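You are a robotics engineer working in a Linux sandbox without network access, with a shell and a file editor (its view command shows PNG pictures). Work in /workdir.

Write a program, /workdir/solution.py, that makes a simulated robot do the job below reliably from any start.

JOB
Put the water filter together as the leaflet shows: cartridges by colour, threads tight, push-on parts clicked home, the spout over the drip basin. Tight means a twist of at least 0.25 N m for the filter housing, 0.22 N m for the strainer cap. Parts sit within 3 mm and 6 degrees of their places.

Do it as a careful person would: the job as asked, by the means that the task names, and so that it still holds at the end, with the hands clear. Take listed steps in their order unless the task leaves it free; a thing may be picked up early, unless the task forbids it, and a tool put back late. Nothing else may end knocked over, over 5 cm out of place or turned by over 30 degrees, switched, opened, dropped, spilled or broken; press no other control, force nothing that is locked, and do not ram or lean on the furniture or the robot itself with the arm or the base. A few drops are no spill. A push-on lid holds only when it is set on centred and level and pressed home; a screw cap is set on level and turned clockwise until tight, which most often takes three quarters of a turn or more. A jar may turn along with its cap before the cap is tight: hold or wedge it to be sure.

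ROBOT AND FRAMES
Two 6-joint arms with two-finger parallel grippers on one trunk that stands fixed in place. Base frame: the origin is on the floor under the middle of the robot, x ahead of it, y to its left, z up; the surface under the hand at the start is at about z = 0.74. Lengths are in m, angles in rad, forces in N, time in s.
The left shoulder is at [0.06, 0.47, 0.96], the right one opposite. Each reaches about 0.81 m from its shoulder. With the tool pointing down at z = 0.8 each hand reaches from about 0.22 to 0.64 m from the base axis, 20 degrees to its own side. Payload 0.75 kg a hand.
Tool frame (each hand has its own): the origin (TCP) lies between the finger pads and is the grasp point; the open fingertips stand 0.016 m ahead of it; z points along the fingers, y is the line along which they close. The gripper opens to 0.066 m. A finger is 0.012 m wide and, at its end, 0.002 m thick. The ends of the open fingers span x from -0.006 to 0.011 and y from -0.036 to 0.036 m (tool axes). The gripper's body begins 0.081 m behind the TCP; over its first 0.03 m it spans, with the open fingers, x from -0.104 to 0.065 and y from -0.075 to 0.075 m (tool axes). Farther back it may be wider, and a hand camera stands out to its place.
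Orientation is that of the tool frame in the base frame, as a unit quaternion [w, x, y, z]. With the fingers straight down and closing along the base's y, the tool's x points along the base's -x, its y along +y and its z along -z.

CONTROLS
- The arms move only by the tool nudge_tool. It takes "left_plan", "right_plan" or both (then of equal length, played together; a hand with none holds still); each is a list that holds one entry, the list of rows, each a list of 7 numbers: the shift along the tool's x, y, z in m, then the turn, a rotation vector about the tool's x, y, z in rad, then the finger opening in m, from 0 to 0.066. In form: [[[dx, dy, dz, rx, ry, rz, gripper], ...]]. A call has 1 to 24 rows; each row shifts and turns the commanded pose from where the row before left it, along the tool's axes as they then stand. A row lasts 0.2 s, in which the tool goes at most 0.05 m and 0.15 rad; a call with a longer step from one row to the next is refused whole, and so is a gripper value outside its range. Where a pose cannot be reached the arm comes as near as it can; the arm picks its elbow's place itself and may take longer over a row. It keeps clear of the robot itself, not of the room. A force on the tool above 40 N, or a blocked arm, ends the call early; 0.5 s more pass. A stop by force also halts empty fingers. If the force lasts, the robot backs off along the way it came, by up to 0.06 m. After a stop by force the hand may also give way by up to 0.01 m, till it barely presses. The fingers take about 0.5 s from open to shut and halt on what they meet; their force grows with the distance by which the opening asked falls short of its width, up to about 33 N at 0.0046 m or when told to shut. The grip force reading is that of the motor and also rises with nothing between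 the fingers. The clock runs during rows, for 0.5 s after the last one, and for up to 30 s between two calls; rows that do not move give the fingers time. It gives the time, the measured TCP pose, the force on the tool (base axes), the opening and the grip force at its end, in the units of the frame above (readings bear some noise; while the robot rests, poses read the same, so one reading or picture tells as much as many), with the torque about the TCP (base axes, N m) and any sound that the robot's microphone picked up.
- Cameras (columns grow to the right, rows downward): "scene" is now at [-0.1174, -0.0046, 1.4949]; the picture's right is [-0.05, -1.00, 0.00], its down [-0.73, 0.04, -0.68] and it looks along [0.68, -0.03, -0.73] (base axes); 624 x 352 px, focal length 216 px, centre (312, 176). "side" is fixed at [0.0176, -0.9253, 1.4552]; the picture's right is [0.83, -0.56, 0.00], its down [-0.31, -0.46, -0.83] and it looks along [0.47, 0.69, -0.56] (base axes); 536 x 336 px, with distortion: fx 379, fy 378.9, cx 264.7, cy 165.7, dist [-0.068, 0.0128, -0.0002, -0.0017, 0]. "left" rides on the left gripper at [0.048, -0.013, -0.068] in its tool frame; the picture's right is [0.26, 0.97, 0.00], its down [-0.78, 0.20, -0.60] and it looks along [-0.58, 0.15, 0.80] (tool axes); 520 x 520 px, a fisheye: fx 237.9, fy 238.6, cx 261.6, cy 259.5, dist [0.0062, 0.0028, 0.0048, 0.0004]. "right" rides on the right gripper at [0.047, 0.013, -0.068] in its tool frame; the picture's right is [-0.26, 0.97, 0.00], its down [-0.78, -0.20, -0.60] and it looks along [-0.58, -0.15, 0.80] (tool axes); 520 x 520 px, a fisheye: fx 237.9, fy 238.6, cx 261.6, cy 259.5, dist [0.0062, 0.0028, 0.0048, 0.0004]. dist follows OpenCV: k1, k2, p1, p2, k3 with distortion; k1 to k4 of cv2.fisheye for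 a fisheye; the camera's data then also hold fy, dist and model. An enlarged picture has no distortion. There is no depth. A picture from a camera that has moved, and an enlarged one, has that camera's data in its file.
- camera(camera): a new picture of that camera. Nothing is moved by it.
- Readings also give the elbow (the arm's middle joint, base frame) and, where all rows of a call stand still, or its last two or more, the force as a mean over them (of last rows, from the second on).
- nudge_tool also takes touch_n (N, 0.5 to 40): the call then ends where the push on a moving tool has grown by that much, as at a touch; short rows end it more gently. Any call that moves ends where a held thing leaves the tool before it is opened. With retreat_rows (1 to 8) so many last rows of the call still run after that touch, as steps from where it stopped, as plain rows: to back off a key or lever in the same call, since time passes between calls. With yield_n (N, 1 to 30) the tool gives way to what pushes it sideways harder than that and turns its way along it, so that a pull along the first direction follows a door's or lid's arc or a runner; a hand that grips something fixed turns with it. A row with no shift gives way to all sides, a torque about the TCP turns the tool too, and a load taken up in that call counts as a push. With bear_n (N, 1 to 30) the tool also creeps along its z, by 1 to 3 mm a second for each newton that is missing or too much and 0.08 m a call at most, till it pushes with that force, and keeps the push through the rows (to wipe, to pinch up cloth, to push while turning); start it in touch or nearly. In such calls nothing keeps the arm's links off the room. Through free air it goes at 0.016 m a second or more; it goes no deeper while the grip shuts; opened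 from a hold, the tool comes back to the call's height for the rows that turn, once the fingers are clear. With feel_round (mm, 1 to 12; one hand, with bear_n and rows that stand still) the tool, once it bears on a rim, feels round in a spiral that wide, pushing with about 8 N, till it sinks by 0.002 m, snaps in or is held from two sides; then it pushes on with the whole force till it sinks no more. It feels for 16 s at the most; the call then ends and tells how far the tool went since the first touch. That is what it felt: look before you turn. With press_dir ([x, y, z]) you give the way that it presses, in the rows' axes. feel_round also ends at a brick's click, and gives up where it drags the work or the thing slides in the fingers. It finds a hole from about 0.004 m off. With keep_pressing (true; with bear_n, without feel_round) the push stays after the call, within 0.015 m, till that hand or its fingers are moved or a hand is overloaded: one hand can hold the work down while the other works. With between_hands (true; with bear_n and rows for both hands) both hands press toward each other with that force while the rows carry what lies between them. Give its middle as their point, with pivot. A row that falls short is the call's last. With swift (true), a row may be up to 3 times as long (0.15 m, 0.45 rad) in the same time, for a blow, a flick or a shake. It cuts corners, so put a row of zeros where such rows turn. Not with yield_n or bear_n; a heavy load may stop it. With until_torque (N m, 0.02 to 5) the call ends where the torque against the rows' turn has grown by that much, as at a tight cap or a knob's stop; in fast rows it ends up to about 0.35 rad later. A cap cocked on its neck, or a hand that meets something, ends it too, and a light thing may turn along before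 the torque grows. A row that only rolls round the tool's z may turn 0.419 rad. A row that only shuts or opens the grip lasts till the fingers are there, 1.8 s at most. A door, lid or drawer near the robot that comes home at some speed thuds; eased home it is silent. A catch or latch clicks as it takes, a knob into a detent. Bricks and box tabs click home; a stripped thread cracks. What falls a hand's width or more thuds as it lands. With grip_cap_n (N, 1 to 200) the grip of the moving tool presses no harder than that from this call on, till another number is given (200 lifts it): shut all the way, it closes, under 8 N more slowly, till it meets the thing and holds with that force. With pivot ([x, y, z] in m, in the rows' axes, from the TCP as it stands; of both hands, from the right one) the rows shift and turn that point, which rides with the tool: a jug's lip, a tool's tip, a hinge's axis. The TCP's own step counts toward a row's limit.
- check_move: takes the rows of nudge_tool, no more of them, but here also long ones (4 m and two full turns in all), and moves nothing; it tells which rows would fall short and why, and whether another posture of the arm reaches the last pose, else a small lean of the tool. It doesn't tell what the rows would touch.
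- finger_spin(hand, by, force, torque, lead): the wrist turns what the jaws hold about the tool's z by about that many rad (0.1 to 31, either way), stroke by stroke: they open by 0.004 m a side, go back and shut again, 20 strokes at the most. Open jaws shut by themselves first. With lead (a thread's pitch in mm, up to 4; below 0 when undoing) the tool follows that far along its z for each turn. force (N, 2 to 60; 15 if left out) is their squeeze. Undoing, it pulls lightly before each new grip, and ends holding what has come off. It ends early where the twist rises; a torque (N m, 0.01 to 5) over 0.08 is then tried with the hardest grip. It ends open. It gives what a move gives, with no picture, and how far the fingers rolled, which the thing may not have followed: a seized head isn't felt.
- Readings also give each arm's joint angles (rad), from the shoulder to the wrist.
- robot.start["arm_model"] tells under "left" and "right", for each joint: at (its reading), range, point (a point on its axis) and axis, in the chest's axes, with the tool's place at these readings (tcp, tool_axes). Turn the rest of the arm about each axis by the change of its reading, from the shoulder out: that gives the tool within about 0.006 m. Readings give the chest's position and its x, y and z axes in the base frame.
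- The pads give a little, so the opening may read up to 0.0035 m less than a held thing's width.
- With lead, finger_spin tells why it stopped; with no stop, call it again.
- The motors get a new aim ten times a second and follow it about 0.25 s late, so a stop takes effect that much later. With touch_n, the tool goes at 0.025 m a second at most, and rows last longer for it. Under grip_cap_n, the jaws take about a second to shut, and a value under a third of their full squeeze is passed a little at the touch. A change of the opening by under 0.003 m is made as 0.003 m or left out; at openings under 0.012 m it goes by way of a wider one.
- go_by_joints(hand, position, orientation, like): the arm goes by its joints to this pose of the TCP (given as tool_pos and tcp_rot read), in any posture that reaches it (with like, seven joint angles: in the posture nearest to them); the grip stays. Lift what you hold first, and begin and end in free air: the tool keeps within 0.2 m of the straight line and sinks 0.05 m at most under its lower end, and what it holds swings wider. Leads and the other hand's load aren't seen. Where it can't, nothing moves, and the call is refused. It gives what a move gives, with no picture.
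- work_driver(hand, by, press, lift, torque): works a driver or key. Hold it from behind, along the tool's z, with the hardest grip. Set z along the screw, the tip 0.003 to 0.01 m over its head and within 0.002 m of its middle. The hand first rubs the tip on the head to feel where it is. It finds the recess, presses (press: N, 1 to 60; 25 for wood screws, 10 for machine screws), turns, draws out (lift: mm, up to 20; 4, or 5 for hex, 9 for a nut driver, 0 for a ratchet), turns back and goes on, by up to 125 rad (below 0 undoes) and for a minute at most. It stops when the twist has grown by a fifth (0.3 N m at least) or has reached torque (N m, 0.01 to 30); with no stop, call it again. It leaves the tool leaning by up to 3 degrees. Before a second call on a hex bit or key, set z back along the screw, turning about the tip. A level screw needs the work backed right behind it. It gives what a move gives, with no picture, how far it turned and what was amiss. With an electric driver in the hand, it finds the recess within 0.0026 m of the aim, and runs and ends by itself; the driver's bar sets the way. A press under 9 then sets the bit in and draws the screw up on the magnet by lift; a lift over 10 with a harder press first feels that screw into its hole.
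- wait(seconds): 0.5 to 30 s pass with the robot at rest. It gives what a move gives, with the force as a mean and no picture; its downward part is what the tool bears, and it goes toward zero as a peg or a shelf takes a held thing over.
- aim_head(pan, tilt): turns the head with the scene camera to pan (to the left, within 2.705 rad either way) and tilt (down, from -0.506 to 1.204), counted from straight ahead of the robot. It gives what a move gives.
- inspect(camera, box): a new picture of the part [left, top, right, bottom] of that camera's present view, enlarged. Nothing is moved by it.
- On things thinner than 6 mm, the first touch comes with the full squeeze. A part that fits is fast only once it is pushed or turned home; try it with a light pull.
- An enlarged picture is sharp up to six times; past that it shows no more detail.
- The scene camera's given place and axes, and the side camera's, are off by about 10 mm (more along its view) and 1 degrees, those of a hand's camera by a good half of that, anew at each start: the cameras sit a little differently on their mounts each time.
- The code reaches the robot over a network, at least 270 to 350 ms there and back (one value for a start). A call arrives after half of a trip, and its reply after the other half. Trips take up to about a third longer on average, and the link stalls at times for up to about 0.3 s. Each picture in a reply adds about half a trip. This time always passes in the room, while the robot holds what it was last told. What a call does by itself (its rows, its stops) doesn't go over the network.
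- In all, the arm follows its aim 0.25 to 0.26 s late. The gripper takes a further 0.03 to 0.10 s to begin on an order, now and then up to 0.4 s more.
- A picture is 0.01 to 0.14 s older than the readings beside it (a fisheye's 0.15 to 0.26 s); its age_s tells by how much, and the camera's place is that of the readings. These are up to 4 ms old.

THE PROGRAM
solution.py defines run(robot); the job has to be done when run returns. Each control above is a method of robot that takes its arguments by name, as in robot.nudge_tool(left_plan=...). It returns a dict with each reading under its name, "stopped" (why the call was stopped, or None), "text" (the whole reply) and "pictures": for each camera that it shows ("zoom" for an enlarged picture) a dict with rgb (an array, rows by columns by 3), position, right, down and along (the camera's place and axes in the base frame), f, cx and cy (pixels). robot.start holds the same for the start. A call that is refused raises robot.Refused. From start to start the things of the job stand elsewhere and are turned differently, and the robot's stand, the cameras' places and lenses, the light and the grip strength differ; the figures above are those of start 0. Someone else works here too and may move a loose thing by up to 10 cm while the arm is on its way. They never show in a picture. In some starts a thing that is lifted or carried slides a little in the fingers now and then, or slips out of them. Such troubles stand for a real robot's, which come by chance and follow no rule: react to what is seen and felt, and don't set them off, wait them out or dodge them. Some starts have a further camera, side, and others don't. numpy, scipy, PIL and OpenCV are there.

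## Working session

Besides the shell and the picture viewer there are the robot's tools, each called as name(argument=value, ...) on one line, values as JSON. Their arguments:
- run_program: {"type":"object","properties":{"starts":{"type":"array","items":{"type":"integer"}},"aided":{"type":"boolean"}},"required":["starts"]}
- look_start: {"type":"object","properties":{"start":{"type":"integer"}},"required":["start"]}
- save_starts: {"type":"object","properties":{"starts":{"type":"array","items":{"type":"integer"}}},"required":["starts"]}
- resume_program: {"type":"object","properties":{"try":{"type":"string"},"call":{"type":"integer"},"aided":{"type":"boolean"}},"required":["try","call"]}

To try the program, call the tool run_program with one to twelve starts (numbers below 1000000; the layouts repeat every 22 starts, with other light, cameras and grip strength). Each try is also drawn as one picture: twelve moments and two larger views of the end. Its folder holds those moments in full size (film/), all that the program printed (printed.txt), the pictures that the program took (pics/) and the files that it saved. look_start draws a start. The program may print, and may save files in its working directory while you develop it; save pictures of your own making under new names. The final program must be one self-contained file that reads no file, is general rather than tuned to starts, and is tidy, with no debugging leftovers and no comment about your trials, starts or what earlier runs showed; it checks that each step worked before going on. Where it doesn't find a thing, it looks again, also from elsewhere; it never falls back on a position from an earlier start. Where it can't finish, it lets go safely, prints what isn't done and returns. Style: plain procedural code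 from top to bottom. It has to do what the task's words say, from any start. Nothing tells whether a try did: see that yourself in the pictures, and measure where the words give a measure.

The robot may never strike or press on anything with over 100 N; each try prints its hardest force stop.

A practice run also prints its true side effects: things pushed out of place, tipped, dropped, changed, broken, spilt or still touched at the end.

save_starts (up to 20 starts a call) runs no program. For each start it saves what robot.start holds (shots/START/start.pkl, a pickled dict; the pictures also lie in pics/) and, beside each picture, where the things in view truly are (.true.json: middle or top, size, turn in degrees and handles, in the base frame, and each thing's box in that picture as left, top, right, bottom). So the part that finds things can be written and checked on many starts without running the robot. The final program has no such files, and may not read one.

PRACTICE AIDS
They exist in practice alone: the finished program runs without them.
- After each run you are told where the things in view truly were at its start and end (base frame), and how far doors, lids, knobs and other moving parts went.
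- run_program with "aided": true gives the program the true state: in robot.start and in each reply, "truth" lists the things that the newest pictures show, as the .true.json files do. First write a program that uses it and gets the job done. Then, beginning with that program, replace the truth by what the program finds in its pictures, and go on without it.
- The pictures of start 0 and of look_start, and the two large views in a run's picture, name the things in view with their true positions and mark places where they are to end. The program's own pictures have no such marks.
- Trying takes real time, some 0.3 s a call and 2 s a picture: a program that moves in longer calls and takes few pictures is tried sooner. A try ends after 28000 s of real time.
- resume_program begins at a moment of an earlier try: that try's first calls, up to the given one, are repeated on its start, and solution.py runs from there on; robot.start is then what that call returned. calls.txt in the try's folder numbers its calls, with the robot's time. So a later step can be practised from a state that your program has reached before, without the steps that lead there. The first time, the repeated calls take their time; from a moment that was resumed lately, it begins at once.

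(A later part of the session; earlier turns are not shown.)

```bash
cd /workdir && cat src/a_geometry.py src/b_solids.py src/c_things.py
```

```text
import functools
import itertools

import cv2
import numpy as np
from scipy.ndimage import distance_transform_edt
from scipy.optimize import least_squares
from scipy.spatial.transform import Rotation

# ---------------------------------------------------------------- poses

DEG = np.pi / 180
UP = np.array([0.0, 0.0, 1.0])


def turn(vector):
    return cv2.Rodrigues(np.asarray(vector, float))[0]


def turn_vector(R):
    return Rotation.from_matrix(R).as_rotvec()


def rot(axis, angle):
    R = np.zeros(np.shape(angle) + (3, 3))
    i, j = (axis + 1) % 3, (axis + 2) % 3
    R[..., axis, axis] = 1
    R[..., i, i] = R[..., j, j] = np.cos(angle)
    R[..., j, i], R[..., i, j] = np.sin(angle), -np.sin(angle)
    return R


def rot_x(angle):
    return rot(0, angle)


def rot_y(angle):
    return rot(1, angle)


def rot_z(angle):
    return rot(2, angle)


def pose(p=(0, 0, 0), R=np.eye(3)):
    T = np.zeros(np.broadcast_shapes(np.shape(p)[:-1], R.shape[:-2]) + (4, 4))
    T[..., :3, :3], T[..., :3, 3], T[..., 3, 3] = R, p, 1
    return T


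def inv(T):
    return np.linalg.inv(T)


def apply(T, points):
    """Points carried by a pose, or by each of a stack of poses."""
    return np.asarray(points, float) @ np.swapaxes(T[..., :3, :3], -1, -2) + (T[:3, 3] if T.ndim == 2 else T[:, None, :3, 3])


def shifted(T, by):
    return pose(by) @ T


def turned_about(centre, R):
    """The motion that turns the room by R about a point."""
    return pose(centre - R @ centre, R)


def unit(v):
    return v / np.maximum(np.linalg.norm(v, axis=-1, keepdims=True), 1e-12)


def wrap(angle, period=2 * np.pi):
    return (angle + period / 2) % period - period / 2


def heading(v):
    return np.arctan2(v[..., 1], v[..., 0])


def angle_between(a, b):
    return np.arccos(np.clip(unit(a) @ unit(b), -1, 1))


def turn_onto(a, b):
    """The shortest turn that takes direction a to direction b."""
    return turn(unit(np.cross(a, b)) * angle_between(a, b))


def twist(u, centre):
    """The motion that shifts by u[:3] and turns by the rotation vector u[3:] about centre."""
    return shifted(turned_about(centre, turn(u[3:])), u[:3])


def difference(goal, T):
    """The shift and the turn that take pose T to the goal."""
    return np.append(goal[:3, 3] - T[:3, 3], turn_vector(goal[:3, :3] @ T[:3, :3].T))


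def levelled(T):
    """The pose with its z axis set straight up."""
    return pose(T[:3, 3], turn_onto(T[:3, 2], UP) @ T[:3, :3])


# ---------------------------------------------------------------- solids


def cyl(radius, z0, z1, colour, at=(0, 0), hole=0.0, frame=None, top=None):
    """A cylinder or, with another radius at its top, a cone."""
    T, top = pose([at[0], at[1], (z0 + z1) / 2]), radius if top is None else top
    return dict(round=True, T=T if frame is None else frame @ T, hole=hole, colour=colour, shaded=False,
                flare=np.full(2, (top - radius) / (z1 - z0)), half=np.array([radius + top, radius + top, z1 - z0]) / 2)


def capped(radius, z0, z1, bevel, colour, at=(0, 0), hole=0.0, frame=None):
    """A cylinder with a bevel round its top."""
    return [cyl(radius, z0, z1 - bevel, colour, at, hole, frame), cyl(radius, z1 - bevel, z1, colour, at, 0, frame, radius - bevel)]


def box(hx, hy, z0, z1, colour, at=(0, 0), hole=0.0, frame=None, flare=(0, 0)):
    """A box whose half widths, hx and hy at mid height, grow by flare for each metre along z."""
    return dict(cyl(hx, z0, z1, colour, at, hole, frame), round=False, flare=np.array(flare, float), shaded=not any(flare),
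                half=np.array([hx, hy, (z1 - z0) / 2]))


def bulk(solid):
    """The radius of a ball that holds a solid."""
    return np.linalg.norm(solid["half"]) * (1 + abs(solid["flare"]).sum() * (not solid["round"]))


def moved(T, solids):
    return [dict(s, T=T @ s["T"]) for s in solids]


def span(o, d, half, solid):
    """Where rays enter and leave an endless round or square bar along z, which may taper."""
    if solid["round"]:
        radius, growth = half[0] + solid["flare"][0] * o[2], solid["flare"][0] * d[:, 2]
        a = d[:, 0] ** 2 + d[:, 1] ** 2 - growth ** 2 + 1e-12
        b = (d[:, :2] @ o[:2] - radius * growth) / a
        disc = b * b - (o[:2] @ o[:2] - radius ** 2) / a
        root = np.sign(a) * np.sqrt(np.maximum(disc, 0))
        enter, leave = np.where((a < 0) & (growth < 0), -np.inf, -b - root), np.where((a < 0) & (growth > 0), np.inf, -b + root)
        return np.where(disc > 0, enter, np.inf), np.where(disc > 0, leave, -np.inf)
    normals = np.column_stack([[1, -1, 0, 0], [0, 0, 1, -1], -np.repeat(solid["flare"], 2)])
    outward = normals @ d.T
    t = (np.repeat(half[:2], 2) - normals @ o)[:, None] / outward
    return np.where(outward < 0, t, -np.inf).max(0), np.where(outward > 0, t, np.inf).min(0)


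def cast(solids, eye, rays):
    """For each ray the distance to the first solid, its index (-1 for none) and how level its face lies."""
    depth, index, level = np.full(len(rays), np.inf), np.full(len(rays), -1), np.ones(len(rays))
    for i, s in enumerate(solids):
        R, towards = s["T"][:3, :3], s["T"][:3, 3] - eye
        near = np.flatnonzero((rays @ towards) ** 2 >= towards @ towards - bulk(s) ** 2)
        if not len(near):
            continue
        o, d = -towards @ R, rays[near] @ R + 1e-12
        za, zb = (-s["half"][2] - o[2]) / d[:, 2], (s["half"][2] - o[2]) / d[:, 2]
        cap = np.minimum(za, zb)
        enter, leave = span(o, d, s["half"], s)
        enter, leave = np.maximum(enter, cap), np.minimum(leave, np.maximum(za, zb))
        if s["hole"]:
            h0, h1 = span(o, d, np.full(2, s["hole"]), s)
            enter = np.where((h0 < enter) & (enter < h1), h1, enter)
        hit = (enter < leave) & (enter > 0) & (enter < depth[near])
        depth[near[hit]], index[near[hit]] = enter[hit], i
        level[near[hit]] = np.where(enter[hit] == cap[hit], abs(R[2, 2]), 0.6 * np.hypot(R[2, 0], R[2, 1])) if s["shaded"] else 1
    return depth, index, level


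def outline(solids, eye):
    """Points along the edges and the silhouettes of solids: place, tangent, length stood for and owner."""
    ring = (np.arange(48) + 0.5) * 2 * np.pi / 48
    radial = np.stack([np.cos(ring), np.sin(ring), 0 * ring], 1)
    along = (np.arange(14)[:, None] + 0.5) / 7 - 1
    out = []
    for i, s in enumerate(solids):
        half, pieces = s["half"], []
        sizes = [half] + ([np.array([s["hole"], s["hole"], half[2]])] if s["hole"] else [])
        if s["round"]:
            for size in sizes:
                for z in (-half[2], half[2]):
                    pieces.append((radial * (size[0] + s["flare"][0] * z) + UP * z, np.cross(UP, radial), size[0] * 2 * np.pi / 48))
            o = apply(inv(s["T"]), eye)
            for side in () if s["flare"].any() else (-1, 1):
                a = heading(o) + side * np.arccos(min(1, half[0] / max(np.hypot(o[0], o[1]), 1e-9)))
                pieces.append((half[0] * rot_z(a)[:, 0] + along * half[2] * UP, UP, half[2] / 7))
        else:
            for size in sizes:
                for k, axis in enumerate(np.eye(3)):
                    for a, b in ((1, 1), (1, -1), (-1, 1), (-1, -1)):
                        line = np.roll([0, a, b], k) + along * axis
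                        line = line * (size + line[:, 2:] * size[2] * np.append(s["flare"], 0))
                        pieces.append((line, unit(line[1] - line[0]), size[k] / 7))
        for points, tangent, length in pieces:
            n = len(points)
            out.append((apply(s["T"], points), np.broadcast_to(tangent, (n, 3)) @ s["T"][:3, :3].T,
                        np.full(n, length), np.full(n, i)))
    return [np.concatenate(column) for column in zip(*out)]


def distance_to(solids, points):
    """How far points lie outside the nearest of the solids, whose holes count as filled."""
    nearest = np.full(points.shape[:-1], np.inf)
    for s in solids:
        p = abs((points - s["T"][:3, 3]) @ s["T"][:3, :3])
        over = np.stack([np.hypot(p[..., 0], p[..., 1]), p[..., 2]], -1) - s["half"][1:] if s["round"] else p - s["half"]
        nearest = np.minimum(nearest, np.linalg.norm(np.maximum(over, 0), axis=-1) + np.minimum(over.max(-1), 0))
    return nearest


# ---------------------------------------------------------------- the things of the job

COLOURS = dict(unknown=(np.nan,) * 3, chrome=(np.nan,) * 3, table=(76, 52, 34), wood=(128, 92, 50), white=(168, 164, 159),
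               grey=(76, 77, 80), black=(26, 26, 26), orange=(160, 72, 20), blue=(24, 58, 125), red=(120, 22, 18),
               gauze=(48, 38, 32), clear=(72, 86, 92), carbon=(42, 42, 42), slotted=(85, 86, 88), finger=(26, 25, 25))

TABLE_TOP = 0.74
PLATE_TOP = 0.774
TABLE = [box(0.4, 0.85, 0.70, TABLE_TOP - 0.002, "table", (0.6, 0))]
TRUNK = [box(0.1, 0.7, 0.5, 0.89, "unknown", (0.08, 0))]

# The base's own frame lies on its plate under the middle neck, x away from the robot and y to the left.
NECKS = [(0, 0.0855), (0, 0), (0, -0.0855)]
INLET, WELL, STEM, OUTLET, FRAME = (-0.0866, 0.1055), (-0.0866, 0.0252), (-0.0866, -0.0855), (0.0177, -0.1811), (-0.0698, -0.1812)
BASE = [box(0.0786, 0.1777, TABLE_TOP - PLATE_TOP, 0, "white", (-0.0355, -0.0466)),
        cyl(0.0046, 0, 0.0157, "grey", INLET), cyl(0.0125, 0, 0.0217, "grey", WELL, 0.0088),
        cyl(0.0035, 0, 0.0128, "chrome", STEM), cyl(0.0065, 0, 0.0187, "chrome", OUTLET),
        box(0.0333, 0.0333, 0, 0.004, "grey", FRAME, 0.03)]
for neck, colour in zip(NECKS, ("orange", "black", "blue")):
    BASE += [cyl(0.036, 0, 0.0002, colour, neck, 0.0307), cyl(0.0233, 0, 0.0141, "grey", neck),
             cyl(0.0059, 0.0141, 0.034, colour, neck)]
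BASE = [dict(solid, shaded=True) for solid in BASE]

PORT = pose([0, 0, 0.009], rot_y(np.pi / 2))
SHAPES = dict(
    ring=[cyl(0.029, -0.002, 0.002, "black", hole=0.0243)],
    housing=[cyl(0.029, -0.065, -0.051, "white", hole=0.0241), cyl(0.0278, -0.051, 0.04, "clear", hole=0.0241),
             *capped(0.0285, 0.04, 0.045, 0.002, "white"), *capped(0.0188, 0.045, 0.065, 0.0013, "white")],
    gauze=[*capped(0.008, 0.006, 0.0165, 0.0008, "red"), cyl(0.0079, -0.0165, 0.006, "gauze")],
    cap=capped(0.0176, -0.0142, 0.0142, 0.0018, "grey"),
    knob=capped(0.0161, -0.0112, 0.0114, 0.003, "blue"),
    elbow=[cyl(0.011, -0.018, 0, "white", hole=0.005), *capped(0.0095, 0, 0.018, 0.002, "white"),
           cyl(0.008, 0, 0.0176, "white", frame=PORT), cyl(0.0064, 0.0176, 0.0206, "blue", frame=PORT)],
    basin=[box(0.029, 0.029, -0.01, 0.01, "grey", hole=0.0261), box(0.028, 0.028, -0.01, 0.001, "grey", hole=0.022),
           box(0.028, 0.028, -0.01, -0.007, "grey")],
    grid=[box(0.025, 0.025, -0.0105, -0.0075, "slotted"), *capped(0.006, -0.0075, 0.0105, 0.0015, "chrome")]
    + [box(0.001, 0.009, -0.0075, -0.0074, "black", (x, 0), frame=pose(R=rot_z(k * np.pi / 2))) for k in range(4) for x in (0.012, 0.017, 0.022)])
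NECK_LINE = np.array([(0, 0, 0.03), (0, 0, 0.128), (0.0097, 0, 0.1484), (0.0305, 0, 0.157), (0.0683, 0, 0.157),
                      (0.0808, 0, 0.1505), (0.0868, 0, 0.137), (0.0868, 0, 0.113)])
SHAPES["spout"] = [cyl(0.0125, 0, 0.028, "chrome", hole=0.006), cyl(0.0125, 0.028, 0.031, "chrome", top=0.0095)] + [
    cyl(0.005, 0, np.linalg.norm(b - a), "chrome", frame=pose(a, rot_y(heading((b - a)[[2, 0]])))) for a, b in zip(NECK_LINE, NECK_LINE[1:])]
for name, ends, middle in (("sediment", "orange", "white"), ("carbon", "black", "carbon"), ("membrane", "blue", "white")):
    SHAPES[name] = [cyl(0.018, -0.044, -0.022, ends), cyl(0.0176, -0.022, 0.0286, middle), *capped(0.018, 0.0286, 0.044, 0.0018, ends)]

# The stands that the rings and the spout come on, in frames on the table under the middle ring and under the spout.
RING_PITCH, RING_HEIGHT, BLOCK_HEIGHT = 0.078, 0.019, 0.016
BOARD = [box(0.0416, 0.117, 0, 0.005, "wood")] + [box(0.036, 0.006, 0.005, 0.017, "wood", (0, k * RING_PITCH)) for k in (-1, 0, 1)]
BLOCK = [box(0.0687, 0.0362, 0, BLOCK_HEIGHT, "wood", (0.033, 0))]

# The leaflet's order: each part with its place on the base, the height and the turn with which it comes to rest there,
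# and how far it sinks from where it first meets its seat.
ORDER = ([("ring", neck, 0.002, 0, 0.015) for neck in NECKS]
         + [(kind, neck, 0.059, 0, 0.0195) for kind, neck in zip(("sediment", "carbon", "membrane"), NECKS)]
         + [("housing", NECKS[k], 0.078, 0, 0.002) for k in (1, 0, 2)]
         + [("gauze", WELL, 0.0165, 0, 0.0217), ("cap", WELL, 0.029, 0, 0.007), ("knob", STEM, 0.012, 0, 0.012),
            ("elbow", INLET, 0.019, 90, 0.015), ("basin", FRAME, 0.01, 0, 0.004), ("grid", FRAME, 0.0215, 0, 0.009),
            ("spout", OUTLET, 0.001, 180, 0.018)])
PITCH, CLICKED = dict(housing=0.0033, cap=0.002), ("knob", "elbow", "spout")

# Rings and housings pass over a peg or a cartridge on their way down, so they are brought in higher than the rest.
HEADROOM = dict(ring=0.045, housing=0.102)

# ---------------------------------------------------------------- the hand

FINGER_X, FINGER_END, WIDE_OPEN = 0.0033, 0.016, 0.066
DOWNWARD = np.diag([-1.0, 1.0, -1.0])


def fingertips(gap):
    return [box(0.0096, 0.0002, 0, 0.028, "finger", flare=(0.318, 0),
                frame=pose([FINGER_X, side * gap / 2, FINGER_END], rot_x(np.pi + side * 0.08))) for side in (1, -1)]


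def fingers(gap):
    """What the fingers hide from the hand's camera."""
    return fingertips(gap) + [box(0.022, 0.0105, 0.018, 0.09, "unknown", flare=(0.32, 0.24),
                                  frame=pose([FINGER_X, side * gap / 2, FINGER_END], rot_x(np.pi + side * 0.27)))
                              for side in (1, -1)]


def hand_balls(gap):
    """Balls (x, y, z, radius) that stand for the hand in the tool's frame: the fingers first, then the rest."""
    finger = [(0.0145, 0.004, 0.0015), (0.009, 0.005, 0.0025), (0.002, 0.006, 0.0037), (-0.007, 0.007, 0.0052),
              (-0.018, 0.009, 0.007), (-0.031, 0.011, 0.01), (-0.046, 0.012, 0.014), (-0.064, 0.012, 0.015)]
    balls = [(FINGER_X + a * x, b * (gap / 2 + r), z, r) for z, x, r in finger for a in (-1, 1) for b in (-1, 1)]
    balls += [(x, y, -0.09, 0.016) for x in (-0.01, 0.01) for y in (-0.062, -0.03, 0, 0.03, 0.062)]
    balls += [(0.053, y, -0.081, 0.013) for y in (-0.013, 0.013)] + [(-0.08, y, -0.117, 0.026) for y in (-0.01, 0.01)]
    balls += [(-0.045, 0, -0.11, 0.025), (0, 0, -0.125, 0.04), (0, 0, -0.165, 0.036), (0, 0, -0.2, 0.04)]
    return np.array(balls)


def grip_lines(kind):
    """Where a part can be gripped: middle, closing direction, width, how far along the fingers, and if fit for mounting."""
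    x, y, z = np.eye(3)
    if kind == "ring":
        return [(0 * z, y, 0.058, 0.0135, True)]
    if kind == "housing":
        return [(0.0565 * z, y, 0.038, 0.008, True), (0.022 * z, y, 0.055, 0.003, False), (0 * z, y, 0.055, 0.003, False)]
    if kind == "gauze":
        return [(0.011 * z, y, 0.016, 0.0115, True)]
    if kind == "cap":
        return [(0.004 * z, y, 0.035, 0.007, True)]
    if kind == "knob":
        return [(0.003 * z, y, 0.032, 0.009, True)]
    if kind == "basin":
        return [(0.003 * z, y, 0.058, 0.011, True)]
    if kind == "grid":
        return [(0.004 * z, rot_z(a * DEG) @ y, 0.012, 0.011, True) for a in range(0, 90, 15)]
    if kind == "elbow":
        return [(0.009 * z + 0.0055 * x, x, 0.030, 0.011, True), (0 * z, z, 0.035, 0.011, False), (0.008 * z, y, 0.019, 0.011, True)]
    if kind == "spout":
        return [(h * z, rot_z(a * DEG) @ y, w, 0.005, True) for h, w in ((0.018, 0.025), (0.042, 0.01), (0.085, 0.01)) for a in range(0, 180, 10)]
    return [(0.031 * z, y, 0.036, 0.003, True), (0.01 * z, y, 0.035, 0.003, True)]


def spins(kind):
    """The turns about its own axis that leave a part looking the same."""
    return np.arange(0, 360, dict(basin=90, grid=90, elbow=360, spout=360).get(kind, 10)) * DEG
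```

```bash
cd /workdir && cat src/d_pictures.py src/e_arm.py
```

```text
# ---------------------------------------------------------------- pictures


def make_view(picture):
    """A picture with its camera: T is the camera's pose, with x to the right, y down and z along the view."""
    axes = np.stack([picture["right"], picture["down"], picture["along"]], 1)
    view = dict(T=pose(picture["position"], Rotation.from_matrix(axes).as_matrix()),
                f=np.array([picture["f"], picture.get("fy", picture["f"])]),
                c=np.array([picture["cx"], picture["cy"]]) - 0.5,
                fisheye=picture["dist"] if picture.get("model") == "fisheye" else None,
                image=cv2.GaussianBlur(np.float32(picture["rgb"]), (0, 0), 0.7))
    view["usable"] = np.zeros(view["image"].shape[:2], np.uint8)
    view["usable"][2:-2, 2:-2] = 1
    if view["fisheye"] is not None:
        rows, columns = np.indices(view["usable"].shape)
        view["usable"][np.hypot(columns - view["c"][0], rows - view["c"][1]) > 1.12 * view["f"][0]] = 0
    return view


def project(view, points):
    p = apply(inv(view["T"]), points)
    if view["fisheye"] is None:
        return p[..., :2] / np.maximum(p[..., 2:], 1e-4) * view["f"] + view["c"]
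    r = np.maximum(np.linalg.norm(p[..., :2], axis=-1, keepdims=True), 1e-9)
    theta = np.arctan2(r, p[..., 2:])
    bent = theta * np.polyval([*view["fisheye"][::-1], 1], np.minimum(theta, 1.3) ** 2)
    return p[..., :2] / r * bent * view["f"] + view["c"]


def sample(image, pixels, how=cv2.INTER_LINEAR):
    """The image at an (n, m, 2) array of pixels; zero outside of it."""
    pixels = np.float32(np.clip(pixels, -50, 5000))
    return np.concatenate([cv2.remap(image, part, None, how) for part in np.array_split(pixels, len(pixels) // 30000 + 1)])


def in_view(view, points):
    return sample(view["usable"], project(view, points)[:, None], cv2.INTER_NEAREST)[:, 0] > 0


def shade(solids, eye, rays):
    """The colour that rays are expected to meet (nan where unknown), with the distance and the solid."""
    depth, index, level = cast(solids, eye, rays)
    table = np.array([COLOURS[s["colour"]] for s in solids] + [COLOURS["unknown"]], float)
    return table[index] * (0.75 + 0.25 * level[:, None]), depth, index


def visible_edges(view, solids, others):
    """The edges of solids that a view should show, each with the colour step expected across it."""
    eye = view["T"][:3, 3]
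    points, tangents, lengths, owner = outline(solids, eye)
    keep = np.flatnonzero(in_view(view, points))
    rays, distance = unit(points[keep] - eye), np.linalg.norm(points[keep] - eye, axis=1)
    across = np.cross(rays, tangents[keep])
    weight = np.clip(np.linalg.norm(across, axis=1) * lengths[keep] / distance * view["f"][0] / 4, 0, 1.5)
    across = unit(across)
    sides = [shade(solids + others, eye, unit(rays + k * across / view["f"][0])) for k in (-0.8, 0.8)]
    own = [(index == owner[keep]) & (abs(depth - distance) < 0.003 + 0.4 * np.array([s["half"][0] for s in solids])[owner[keep]])
           for _, depth, index in sides]
    covered = np.minimum(sides[0][1], sides[1][1]) < distance - 0.012
    step = np.log(sides[1][0]) - np.log(sides[0][0])
    good = (own[0] | own[1]) & ~covered & ~(np.linalg.norm(step, axis=1) < 0.2)
    keep, across = keep[good], across[good]
    pixels = project(view, points[keep])
    tangent = unit(project(view, points[keep] + 1e-4 * tangents[keep]) - pixels)
    normal = tangent[:, ::-1] * [1, -1]
    normal *= np.sign(np.sum(normal * (project(view, points[keep] + 1e-4 * across) - pixels), 1))[:, None]
    return dict(id=keep, points=points[keep], pixels=pixels, normal=normal, step=step[good], weight=weight[good])


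def edge_profiles(view, edges, reach):
    """How much the picture looks like each edge, at half-pixel steps along its normal."""
    offsets = np.arange(-2 * reach - 3, 2 * reach + 4) / 2
    pixels = edges["pixels"][:, None] + offsets[None, :, None] * edges["normal"][:, None]
    colours = sample(view["image"], pixels)
    usable = sample(view["usable"], pixels, cv2.INTER_NEAREST)
    slope = (colours[:, 4:] - colours[:, :-4]) / (colours.mean(1, keepdims=True) + 15)
    expected = np.nan_to_num(unit(edges["step"]))
    size = np.linalg.norm(slope, axis=2)
    along = np.maximum(np.einsum("nkc,nc->nk", slope, expected), 0)
    strength = np.where(np.isnan(edges["step"][:, :1]), 0.6 * size, along ** 3 / (size ** 2 + 1e-9))
    peak = np.zeros_like(strength)
    middle = strength[:, 1:-1]
    peak[:, 1:-1] = (middle >= strength[:, 2:]) & (middle > strength[:, :-2])
    bend = np.minimum(strength[:, 2:] + strength[:, :-2] - 2 * middle, -1e-9)
    where = offsets[3:-3] + np.clip((strength[:, :-2] - strength[:, 2:]) / bend / 4, -0.25, 0.25)
    score = peak[:, 1:-1] * middle ** 2 / (middle ** 2 + 0.12 ** 2) * usable[:, 1:-5] * usable[:, 5:-1]
    best = np.argsort(-score, 1)[:, :5]
    return np.take_along_axis(where, best, 1), np.take_along_axis(score, best, 1)


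def settle_edges(J, where, score, weight, u, prior_at, blurs):
    """Moves the parameters u till the edges lie on peaks of their profiles; returns u and the support."""
    for blur in blurs:
        pull = score * np.exp(-0.5 * ((where - (J @ u)[:, None]) / blur) ** 2)
        total = pull.sum(1) + 1e-9
        w = weight * total / (total + 0.25) / (2 * blur ** 2 + 2)
        u = np.linalg.solve(J.T @ (J * w[:, None]) + np.eye(len(u)), J.T @ (w * (pull * where).sum(1) / total) + prior_at)
    found = (score * np.exp(-0.5 * (where - (J @ u)[:, None]) ** 2)).max(1)
    return u, weight @ found - 0.5 * (u - prior_at) @ (u - prior_at), J.T @ (J * w[:, None])


def fit(views, solids, others, centre, freedom, reach=12, rounds=3):
    """The small motion of solids about centre that lays their edges on those of the pictures.

    The rows of freedom are the motions allowed (shift, then turn), each one standard deviation long.
    Returns the motion, the share of the expected edges that was found, their number and the information gained.
    """
    freedom = np.asarray(freedom, float)
    total, share, count, information = np.zeros(len(freedom)), 0.0, 0.0, None
    draws = np.random.default_rng(0).normal(size=(24, len(freedom)))
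    for stage in range(rounds):
        motion = twist(total @ freedom, centre)
        rows = []
        for view in views:
            edges = visible_edges(view, moved(motion, solids), others)
            if len(edges["id"]) > 3:
                back = apply(inv(motion), edges["points"])
                J = np.stack([np.sum((project(view, apply(twist((total + 0.01 * e) @ freedom, centre), back))
                                      - edges["pixels"]) * edges["normal"], 1) / 0.01 for e in np.eye(len(freedom))], 1)
                rows.append((J, *edge_profiles(view, edges, max(4, reach // 2 ** stage)), edges["weight"]))
        if not rows:
            return np.eye(4), 0.0, 0.0, None
        J, where, score, weight = [np.concatenate(column) for column in zip(*rows)]
        wide = max(4, reach // 2 ** stage) / 2
        starts = [(0 * total, np.geomspace(wide, 0.8, 12)), (0 * total, np.geomspace(1.5, 0.8, 6))]
        if stage == 0:
            scale = min(1.0, wide / (np.sqrt(np.mean(np.sum(J * J, 1))) + 1e-9))
            starts += [(scale * d, np.geomspace(max(wide / 3, 1), 0.8, 8)) for d in draws]
        u, support, information = max((settle_edges(J, where, score, weight, u, -total, blurs) for u, blurs in starts),
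                                      key=lambda result: result[1])
        total = total + u
        count = weight.sum()
        share = (support + 0.5 * total @ total) / count
    return twist(total @ freedom, centre), share, count, information


def free_motions(shift, angle):
    return np.diag([shift] * 3 + [angle] * 3)


# ---------------------------------------------------------------- the arms' geometry

SIDE = dict(left=-1, right=1)
UPPER_ARM, FOREARM, HAND_LENGTH = np.array([0.05955, 0, 0.3]), 0.3, 0.1998
ARMS = {}


def shoulder(hand):
    return np.array([0.06, -0.47 * SIDE[hand], 0.96])


def chain(hand, angles):
    """For joint angles (any stack of six): the tool's pose, a point on each joint's axis and these axes."""
    a = np.moveaxis(np.asarray(angles), -1, 0)
    waist = rot_z(a[0])
    fore = waist @ rot_y(a[1] + a[2])
    rolled = fore @ rot_z(a[3])
    R = rolled @ rot_y(a[4]) @ rot_z(a[5])
    elbow = shoulder(hand) + waist @ rot_y(a[1]) @ UPPER_ARM
    wrist = elbow + FOREARM * fore[..., 2]
    root = 0 * elbow + shoulder(hand)
    axes = [waist[..., 2], waist[..., 1], waist[..., 1], fore[..., 2], rolled[..., 1], R[..., 2]]
    return pose(wrist + HAND_LENGTH * R[..., 2], R), np.stack([root, root, elbow] + 3 * [wrist], -2), np.stack(axes, -2)


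def solve_chain(hand, T):
    """The joint angles, elbow up and wrist bent down, for tool poses; nan where out of reach."""
    w = T[..., :3, 3] - HAND_LENGTH * T[..., :3, 2] - shoulder(hand)
    upper, crook = np.linalg.norm(UPPER_ARM), np.arctan2(UPPER_ARM[0], UPPER_ARM[2])
    cosine = (np.sum(w * w, -1) - upper ** 2 - FOREARM ** 2) / (2 * upper * FOREARM)
    bend = np.arccos(np.where(abs(cosine) <= 1, cosine, np.nan))
    raised = np.arctan2(np.hypot(w[..., 0], w[..., 1]), w[..., 2]) - crook
    raised = raised - np.arctan2(FOREARM * np.sin(bend), upper + FOREARM * np.cos(bend))
    M = np.swapaxes(rot_z(heading(w)) @ rot_y(raised + bend + crook), -1, -2) @ T[..., :3, :3]
    return np.stack([heading(w), raised, bend + crook, heading(M[..., 2]), np.arccos(np.clip(M[..., 2, 2], -1, 1)),
                     np.arctan2(M[..., 2, 1], -M[..., 2, 0])], -1)


def jacobian(hand, angles, point):
    """How each joint shifts a point of the tool and turns the tool."""
    _, points, axes = chain(hand, angles)
    return np.hstack([np.cross(axes, point - points), axes]).T


def loads(hand, angles):
    """The torque of the arm's own weight about each joint."""
    T, points, axes = chain(hand, angles)
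    masses = [(1, 8, 0.35 * points[..., 1, :] + 0.65 * points[..., 2, :]), (2, 8, (points[..., 2, :] + points[..., 3, :]) / 2),
              (5, 7, T[..., :3, 3] + T[..., :3, :3] @ [-0.012, 0, -0.105])]
    return sum(weight * np.cross(axes, centre[..., None, :] - points)[..., 2] * -(np.arange(6) <= last).astype(float)
               for last, weight, centre in masses)


# An arm's faults: six joint offsets, six sags under load, the shift of its stand and the turn of its camera.
FAULT_USUAL = np.concatenate([np.zeros(6), [0, 0, 0, -0.01, -0.015, 0], np.zeros(6)])
FAULT_SPREAD = np.concatenate([[0.04, 0.02, 0.02, 0.05, 0.05, 0.05], [1e-6, 0.001, 0.002, 0.01, 0.01, 0.01], [0.02] * 3, [0.008] * 3])


def true_pose(hand, angles, faults=None):
    """Where the tool really is when the joints read these angles."""
    faults = ARMS[hand]["faults"] if faults is None else faults
    return shifted(chain(hand, angles + faults[:6] + faults[6:12] * loads(hand, angles))[0], faults[12:15])


def angles_for(hand, T):
    """What the joints have to read for the tool to be really at T."""
    faults = ARMS[hand]["faults"]
    angles = solve_chain(hand, shifted(T, -faults[12:15]))
    return angles - faults[:6] - faults[6:12] * loads(hand, angles - faults[:6])


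def tool(hand):
    return true_pose(hand, ARMS[hand]["angles"])


def mount(hand, faults=None):
    """The camera's pose in the tool's frame. Its turn is reckoned about the fingertips, whose place in the picture is known."""
    faults = ARMS[hand]["faults"] if faults is None else faults
    return turned_about(np.array([FINGER_X, 0, FINGER_END]), turn(faults[15:])) @ ARMS[hand]["mount"]


def learn_faults(hand):
    """Fits the arm's faults to all places from which its camera has seen the base."""
    arm = ARMS[hand]
    angles, cameras, weights = [np.array(column) for column in zip(*arm["sightings"])]

    def misfit(u):
        faults = FAULT_USUAL + u * FAULT_SPREAD
        off = cameras @ inv(true_pose(hand, angles, faults) @ mount(hand, faults))
        shift = np.einsum("nij,nj->ni", off[:, :3], cameras[:, :, 3]) - cameras[:, :3, 3]
        return np.append(np.einsum("nij,nj->ni", weights, np.hstack([shift, turn_vector(off[:, :3, :3])])), u)

    best = least_squares(misfit, (arm["faults"] - FAULT_USUAL) / FAULT_SPREAD, loss="soft_l1", f_scale=2)
    arm["faults"] = FAULT_USUAL + best.x * FAULT_SPREAD
    return best.fun[:6 * len(angles)].reshape(-1, 6)


# ---------------------------------------------------------------- moving the arms

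DROOP = np.array([0, 0.0027, 0.0023, 0, 0.008, 0])
PLAY = np.array([0.0045, 0.0065, 0.005, 0.001, 0.001, 0.002])
PLAY_PER_LOAD = np.array([0, 0.0008, 0, 0, 0, 0])
SOFTNESS = np.array([0.015, 0.0038, 0.0038, 0.018, 0.014, 0.02])
HEARD = dict(clicks=0)


def quaternion_pose(p, q):
    return pose(p, Rotation.from_quat(np.roll(q, -1)).as_matrix())


def note_readings(reply):
    HEARD["clicks"] += any(word in str(reply.get("heard")) for word in ("snap", "click"))
    for hand, arm in ARMS.items():
        arm["read"] = quaternion_pose(reply[hand + "_tool_pos"], reply[hand + "_tcp_rot"])
        told = np.array(reply[hand + "_joint angles"])[[0, 1, 3, 4, 5, 6]] * ([1, 1, 1, 1, 1, 1] if hand == "right" else [-1, 1, 1, -1, 1, -1])
        arm["angles"] = told + joint_step(hand, told, arm["read"])
        arm["gap"] = reply[hand + "_finger_gap"]
        arm["wrench"] = np.append(reply.get(hand + "_mean force", reply[hand + "_ft_force"]), reply[hand + "_torque"])


def joint_step(hand, angles, T):
    """The small change of the angles that brings the chain's tool to T."""
    now = chain(hand, angles)[0]
    scale = np.array([1, 1, 1, 0.15, 0.15, 0.15])
    J = jacobian(hand, angles, now[:3, 3]) * scale[:, None]
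    return np.linalg.solve(J.T @ J + 1e-4 * np.eye(6), J.T @ (difference(T, now) * scale))


def meet_arms(robot):
    for hand in SIDE:
        ARMS[hand] = dict(faults=FAULT_USUAL, sightings=[], way=np.zeros(6), bias=np.zeros(6), opening=WIDE_OPEN, holds=None, unsure=True)
    note_readings(robot.start)
    for hand, arm in ARMS.items():
        arm["aim"] = arm["angles"].copy()
        arm["lens"] = make_view(robot.start["pictures"][hand])
        arm["told_mount"] = arm["mount"] = inv(arm["read"]) @ arm["lens"]["T"]


def lag(hand, angles, way):
    """How far the joints come to rest from their aim: they droop, and friction holds them back on their way."""
    load = loads(hand, angles)
    return DROOP * load - way * (PLAY + PLAY_PER_LOAD * abs(load))


def send(robot, hand, aims, **options):
    """Commands the joint angles aims, one row for each (more where the step is too long), and notes the readings."""
    arm, rows = ARMS[hand], []
    before = chain(hand, arm["aim"])[0]
    for T in chain(hand, np.array(aims))[0]:
        step = inv(before) @ T
        turned = turn_vector(step[:3, :3])
        count = int(max(np.linalg.norm(step[:3, 3]) / 0.048, np.linalg.norm(turned) / 0.145)) + 1
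        rows += [[*(turn(-turned * k / count) @ step[:3, 3] / count), *(turned / count), arm["opening"]] for k in range(count)]
        before = T
    for first in range(0, len(rows), 24):
        reply = robot.nudge_tool(**{hand + "_plan": [np.array(rows[first:first + 24]).tolist()]}, **options)
        note_readings(reply)
        if reply["stopped"]:
            break
    arm["aim"] = np.array(aims[-1])
    if reply["stopped"] or "out of reach" in reply["text"]:
        arm.update(aim=arm["angles"].copy(), way=np.zeros(6), bias=np.zeros(6), unsure=True)
    return reply


def follow(robot, hand, path, rest=1, free=True, **options):
    """Takes the joints through the angles of path, one row for each, with their lag allowed for.

    A move that ends in free air tells how much the lag differs from what was expected.
    """
    arm, aims = ARMS[hand], []
    turning_point = arm["angles"]
    for angles in path:
        going = abs(angles - turning_point) > 0.002
        arm["way"] = np.where(going, np.sign(angles - turning_point), arm["way"])
        turning_point = np.where(going, angles, turning_point)
        aims.append(angles - lag(hand, angles, arm["way"]) - arm["bias"])
    reply = send(robot, hand, aims + aims[-1:] * rest, **options)
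    if free and not reply["stopped"]:
        arm["bias"] = np.clip(arm["bias"] + 0.6 * (arm["angles"] - path[-1]), -0.03, 0.03)
    return reply


def settle_aim(robot, hand, angles):
    """Goes to these angles by the joints, after which the commanded pose is known exactly."""
    T = chain(hand, angles)[0]
    told = np.insert(angles, 2, 0) * [SIDE[hand], 1, 1, 1, SIDE[hand], 1, SIDE[hand]]
    note_readings(robot.go_by_joints(hand=hand, position=T[:3, 3].tolist(), like=told.tolist(),
                                     orientation=np.roll(Rotation.from_matrix(T[:3, :3]).as_quat(), 1).tolist()))
    ARMS[hand].update(aim=angles, way=np.zeros(6), bias=np.zeros(6), unsure=False)


def creep(robot, hand, step, rows=1):
    """Moves the joints by a small step from where they are, taking up the play of those that turn round."""
    arm = ARMS[hand]
    way = np.where(step != 0, np.sign(step), arm["way"])
    start = arm["aim"] + 0.9 * (lag(hand, arm["angles"], arm["way"]) - lag(hand, arm["angles"], way))
    arm["way"] = way
    return send(robot, hand, [start + step * min(k / rows, 1) for k in range(1, rows + 2)])


def correct(robot, hand, goal, point, within):
    """One step that brings a point riding with the tool towards its goal, sparing joints that would move too little.

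    within is what counts as near enough sideways, in height and in tilt. Returns False if it is near enough already.
    """
    arm = ARMS[hand]
    scale = 1 / np.repeat(within, [2, 1, 3])
    now = tool(hand) @ pose(point)
    error = difference(goal @ pose(point), now)
    rows = int(np.linalg.norm(error[:3]) / 0.003) + 1
    error = error * scale
    if max(np.hypot(*error[:2]), abs(error[2]), np.linalg.norm(error[3:])) < 1:
        return False
    J = jacobian(hand, arm["angles"], now[:3, 3]) * scale[:, None]
    options = []
    for moving in itertools.product((False, True), repeat=6):
        step = np.linalg.solve((J * moving).T @ (J * moving) + np.eye(6) / (0.02 * rows) ** 2, (J * moving).T @ error)
        doubt = np.where(step * arm["way"] > 0, 0.0003, 0.15 * PLAY + 0.0003) * moving
        options.append((np.sum((error - J @ step) ** 2) + np.sum((J * doubt) ** 2), step))
    creep(robot, hand, min(options, key=lambda option: option[0])[1], rows)
    return True


def trim(robot, hand, goal, point, within=(0.001, 0.0012, 1.5 * DEG)):
    for _ in range(3):
        if not correct(robot, hand, goal, point, within):
            break


def push(robot, hand, point, force):
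    """Pushes straight down through a point of the tool, by aiming each soft joint beyond where it is, and eases off."""
    arm = ARMS[hand]
    torques = jacobian(hand, arm["angles"], apply(tool(hand), point))[:3].T @ (-force * UP)
    slack = arm["angles"] - lag(hand, arm["angles"], 0)
    full = arm["angles"] - lag(hand, arm["angles"], np.tanh(torques)) + SOFTNESS * torques
    send(robot, hand, [*np.linspace(arm["aim"], full, 8), full, full, full])
    send(robot, hand, np.linspace(arm["aim"], slack, 5))
    arm["way"] = np.zeros(6)


def set_opening(robot, hand, opening, **options):
    ARMS[hand]["opening"] = float(np.clip(opening, 0, WIDE_OPEN))
    send(robot, hand, [ARMS[hand]["aim"]] * 2, **options)


def joint_line(hand, start, end, pace=1.0):
    """Angles from start to end, one for each row, setting off and arriving gently."""
    poses = chain(hand, np.linspace(start, end, 9))[0]
    steps = inv(poses[:-1]) @ poses[1:]
    rows = 8 * max(np.linalg.norm(steps[:, :3, 3], axis=1).max() / 0.042, np.linalg.norm(turn_vector(steps[:, :3, :3]), axis=1).max() / 0.12,
                   abs(end - start).max() / 1.2) / pace
    speed = np.minimum(1, np.minimum(np.arange(1, int(rows) + 4), np.arange(int(rows) + 3, 0, -1)) / 2.5)
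    return start + (end - start) * (np.cumsum(speed) / speed.sum())[:, None]


def straight_line(start, end, stride):
    """Poses from start to end, one for each row."""
    step = difference(end, start)
    count = int(max(np.linalg.norm(step[:3]), 0.3 * np.linalg.norm(step[3:])) / stride) + 1
    return np.array([twist(step * k / count, start[:3, 3]) @ start for k in range(1, count + 1)])


def slide(robot, hand, goal, stride=0.012, **options):
    """Moves the tool straight to goal."""
    path = angles_for(hand, straight_line(tool(hand), goal, stride))
    path = path[~np.isnan(path).any(1)]
    return follow(robot, hand, path if len(path) else [ARMS[hand]["angles"]], **options)


# ---------------------------------------------------------------- the hands' cameras


def hand_view(hand, picture):
    view = make_view(picture)
    read = view["T"] @ inv(ARMS[hand]["told_mount"])
    view["angles"] = ARMS[hand]["angles"] + joint_step(hand, ARMS[hand]["angles"], read)
    view["tool"] = true_pose(hand, view["angles"])
    view["T"] = view["tool"] @ mount(hand)
    return view


def look(robot, hand):
    ARMS[hand]["view"] = hand_view(hand, robot.camera(camera=hand)["pictures"][hand])
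    return ARMS[hand]["view"]


def look_closely(robot, hand, points):
    """An enlarged picture from a hand's camera that shows these points."""
    pixels = project(dict(ARMS[hand]["lens"], T=tool(hand) @ mount(hand)), points)
    low, high = pixels.min(0), pixels.max(0)
    half = np.clip((high - low).max() / 2 + 12, 105, 150)
    middle = np.clip((low + high) / 2, half + 1, 519 - half)
    reply = robot.inspect(camera=hand, box=np.append(middle - half, middle + half).tolist())
    return hand_view(hand, reply["pictures"]["zoom"])
```

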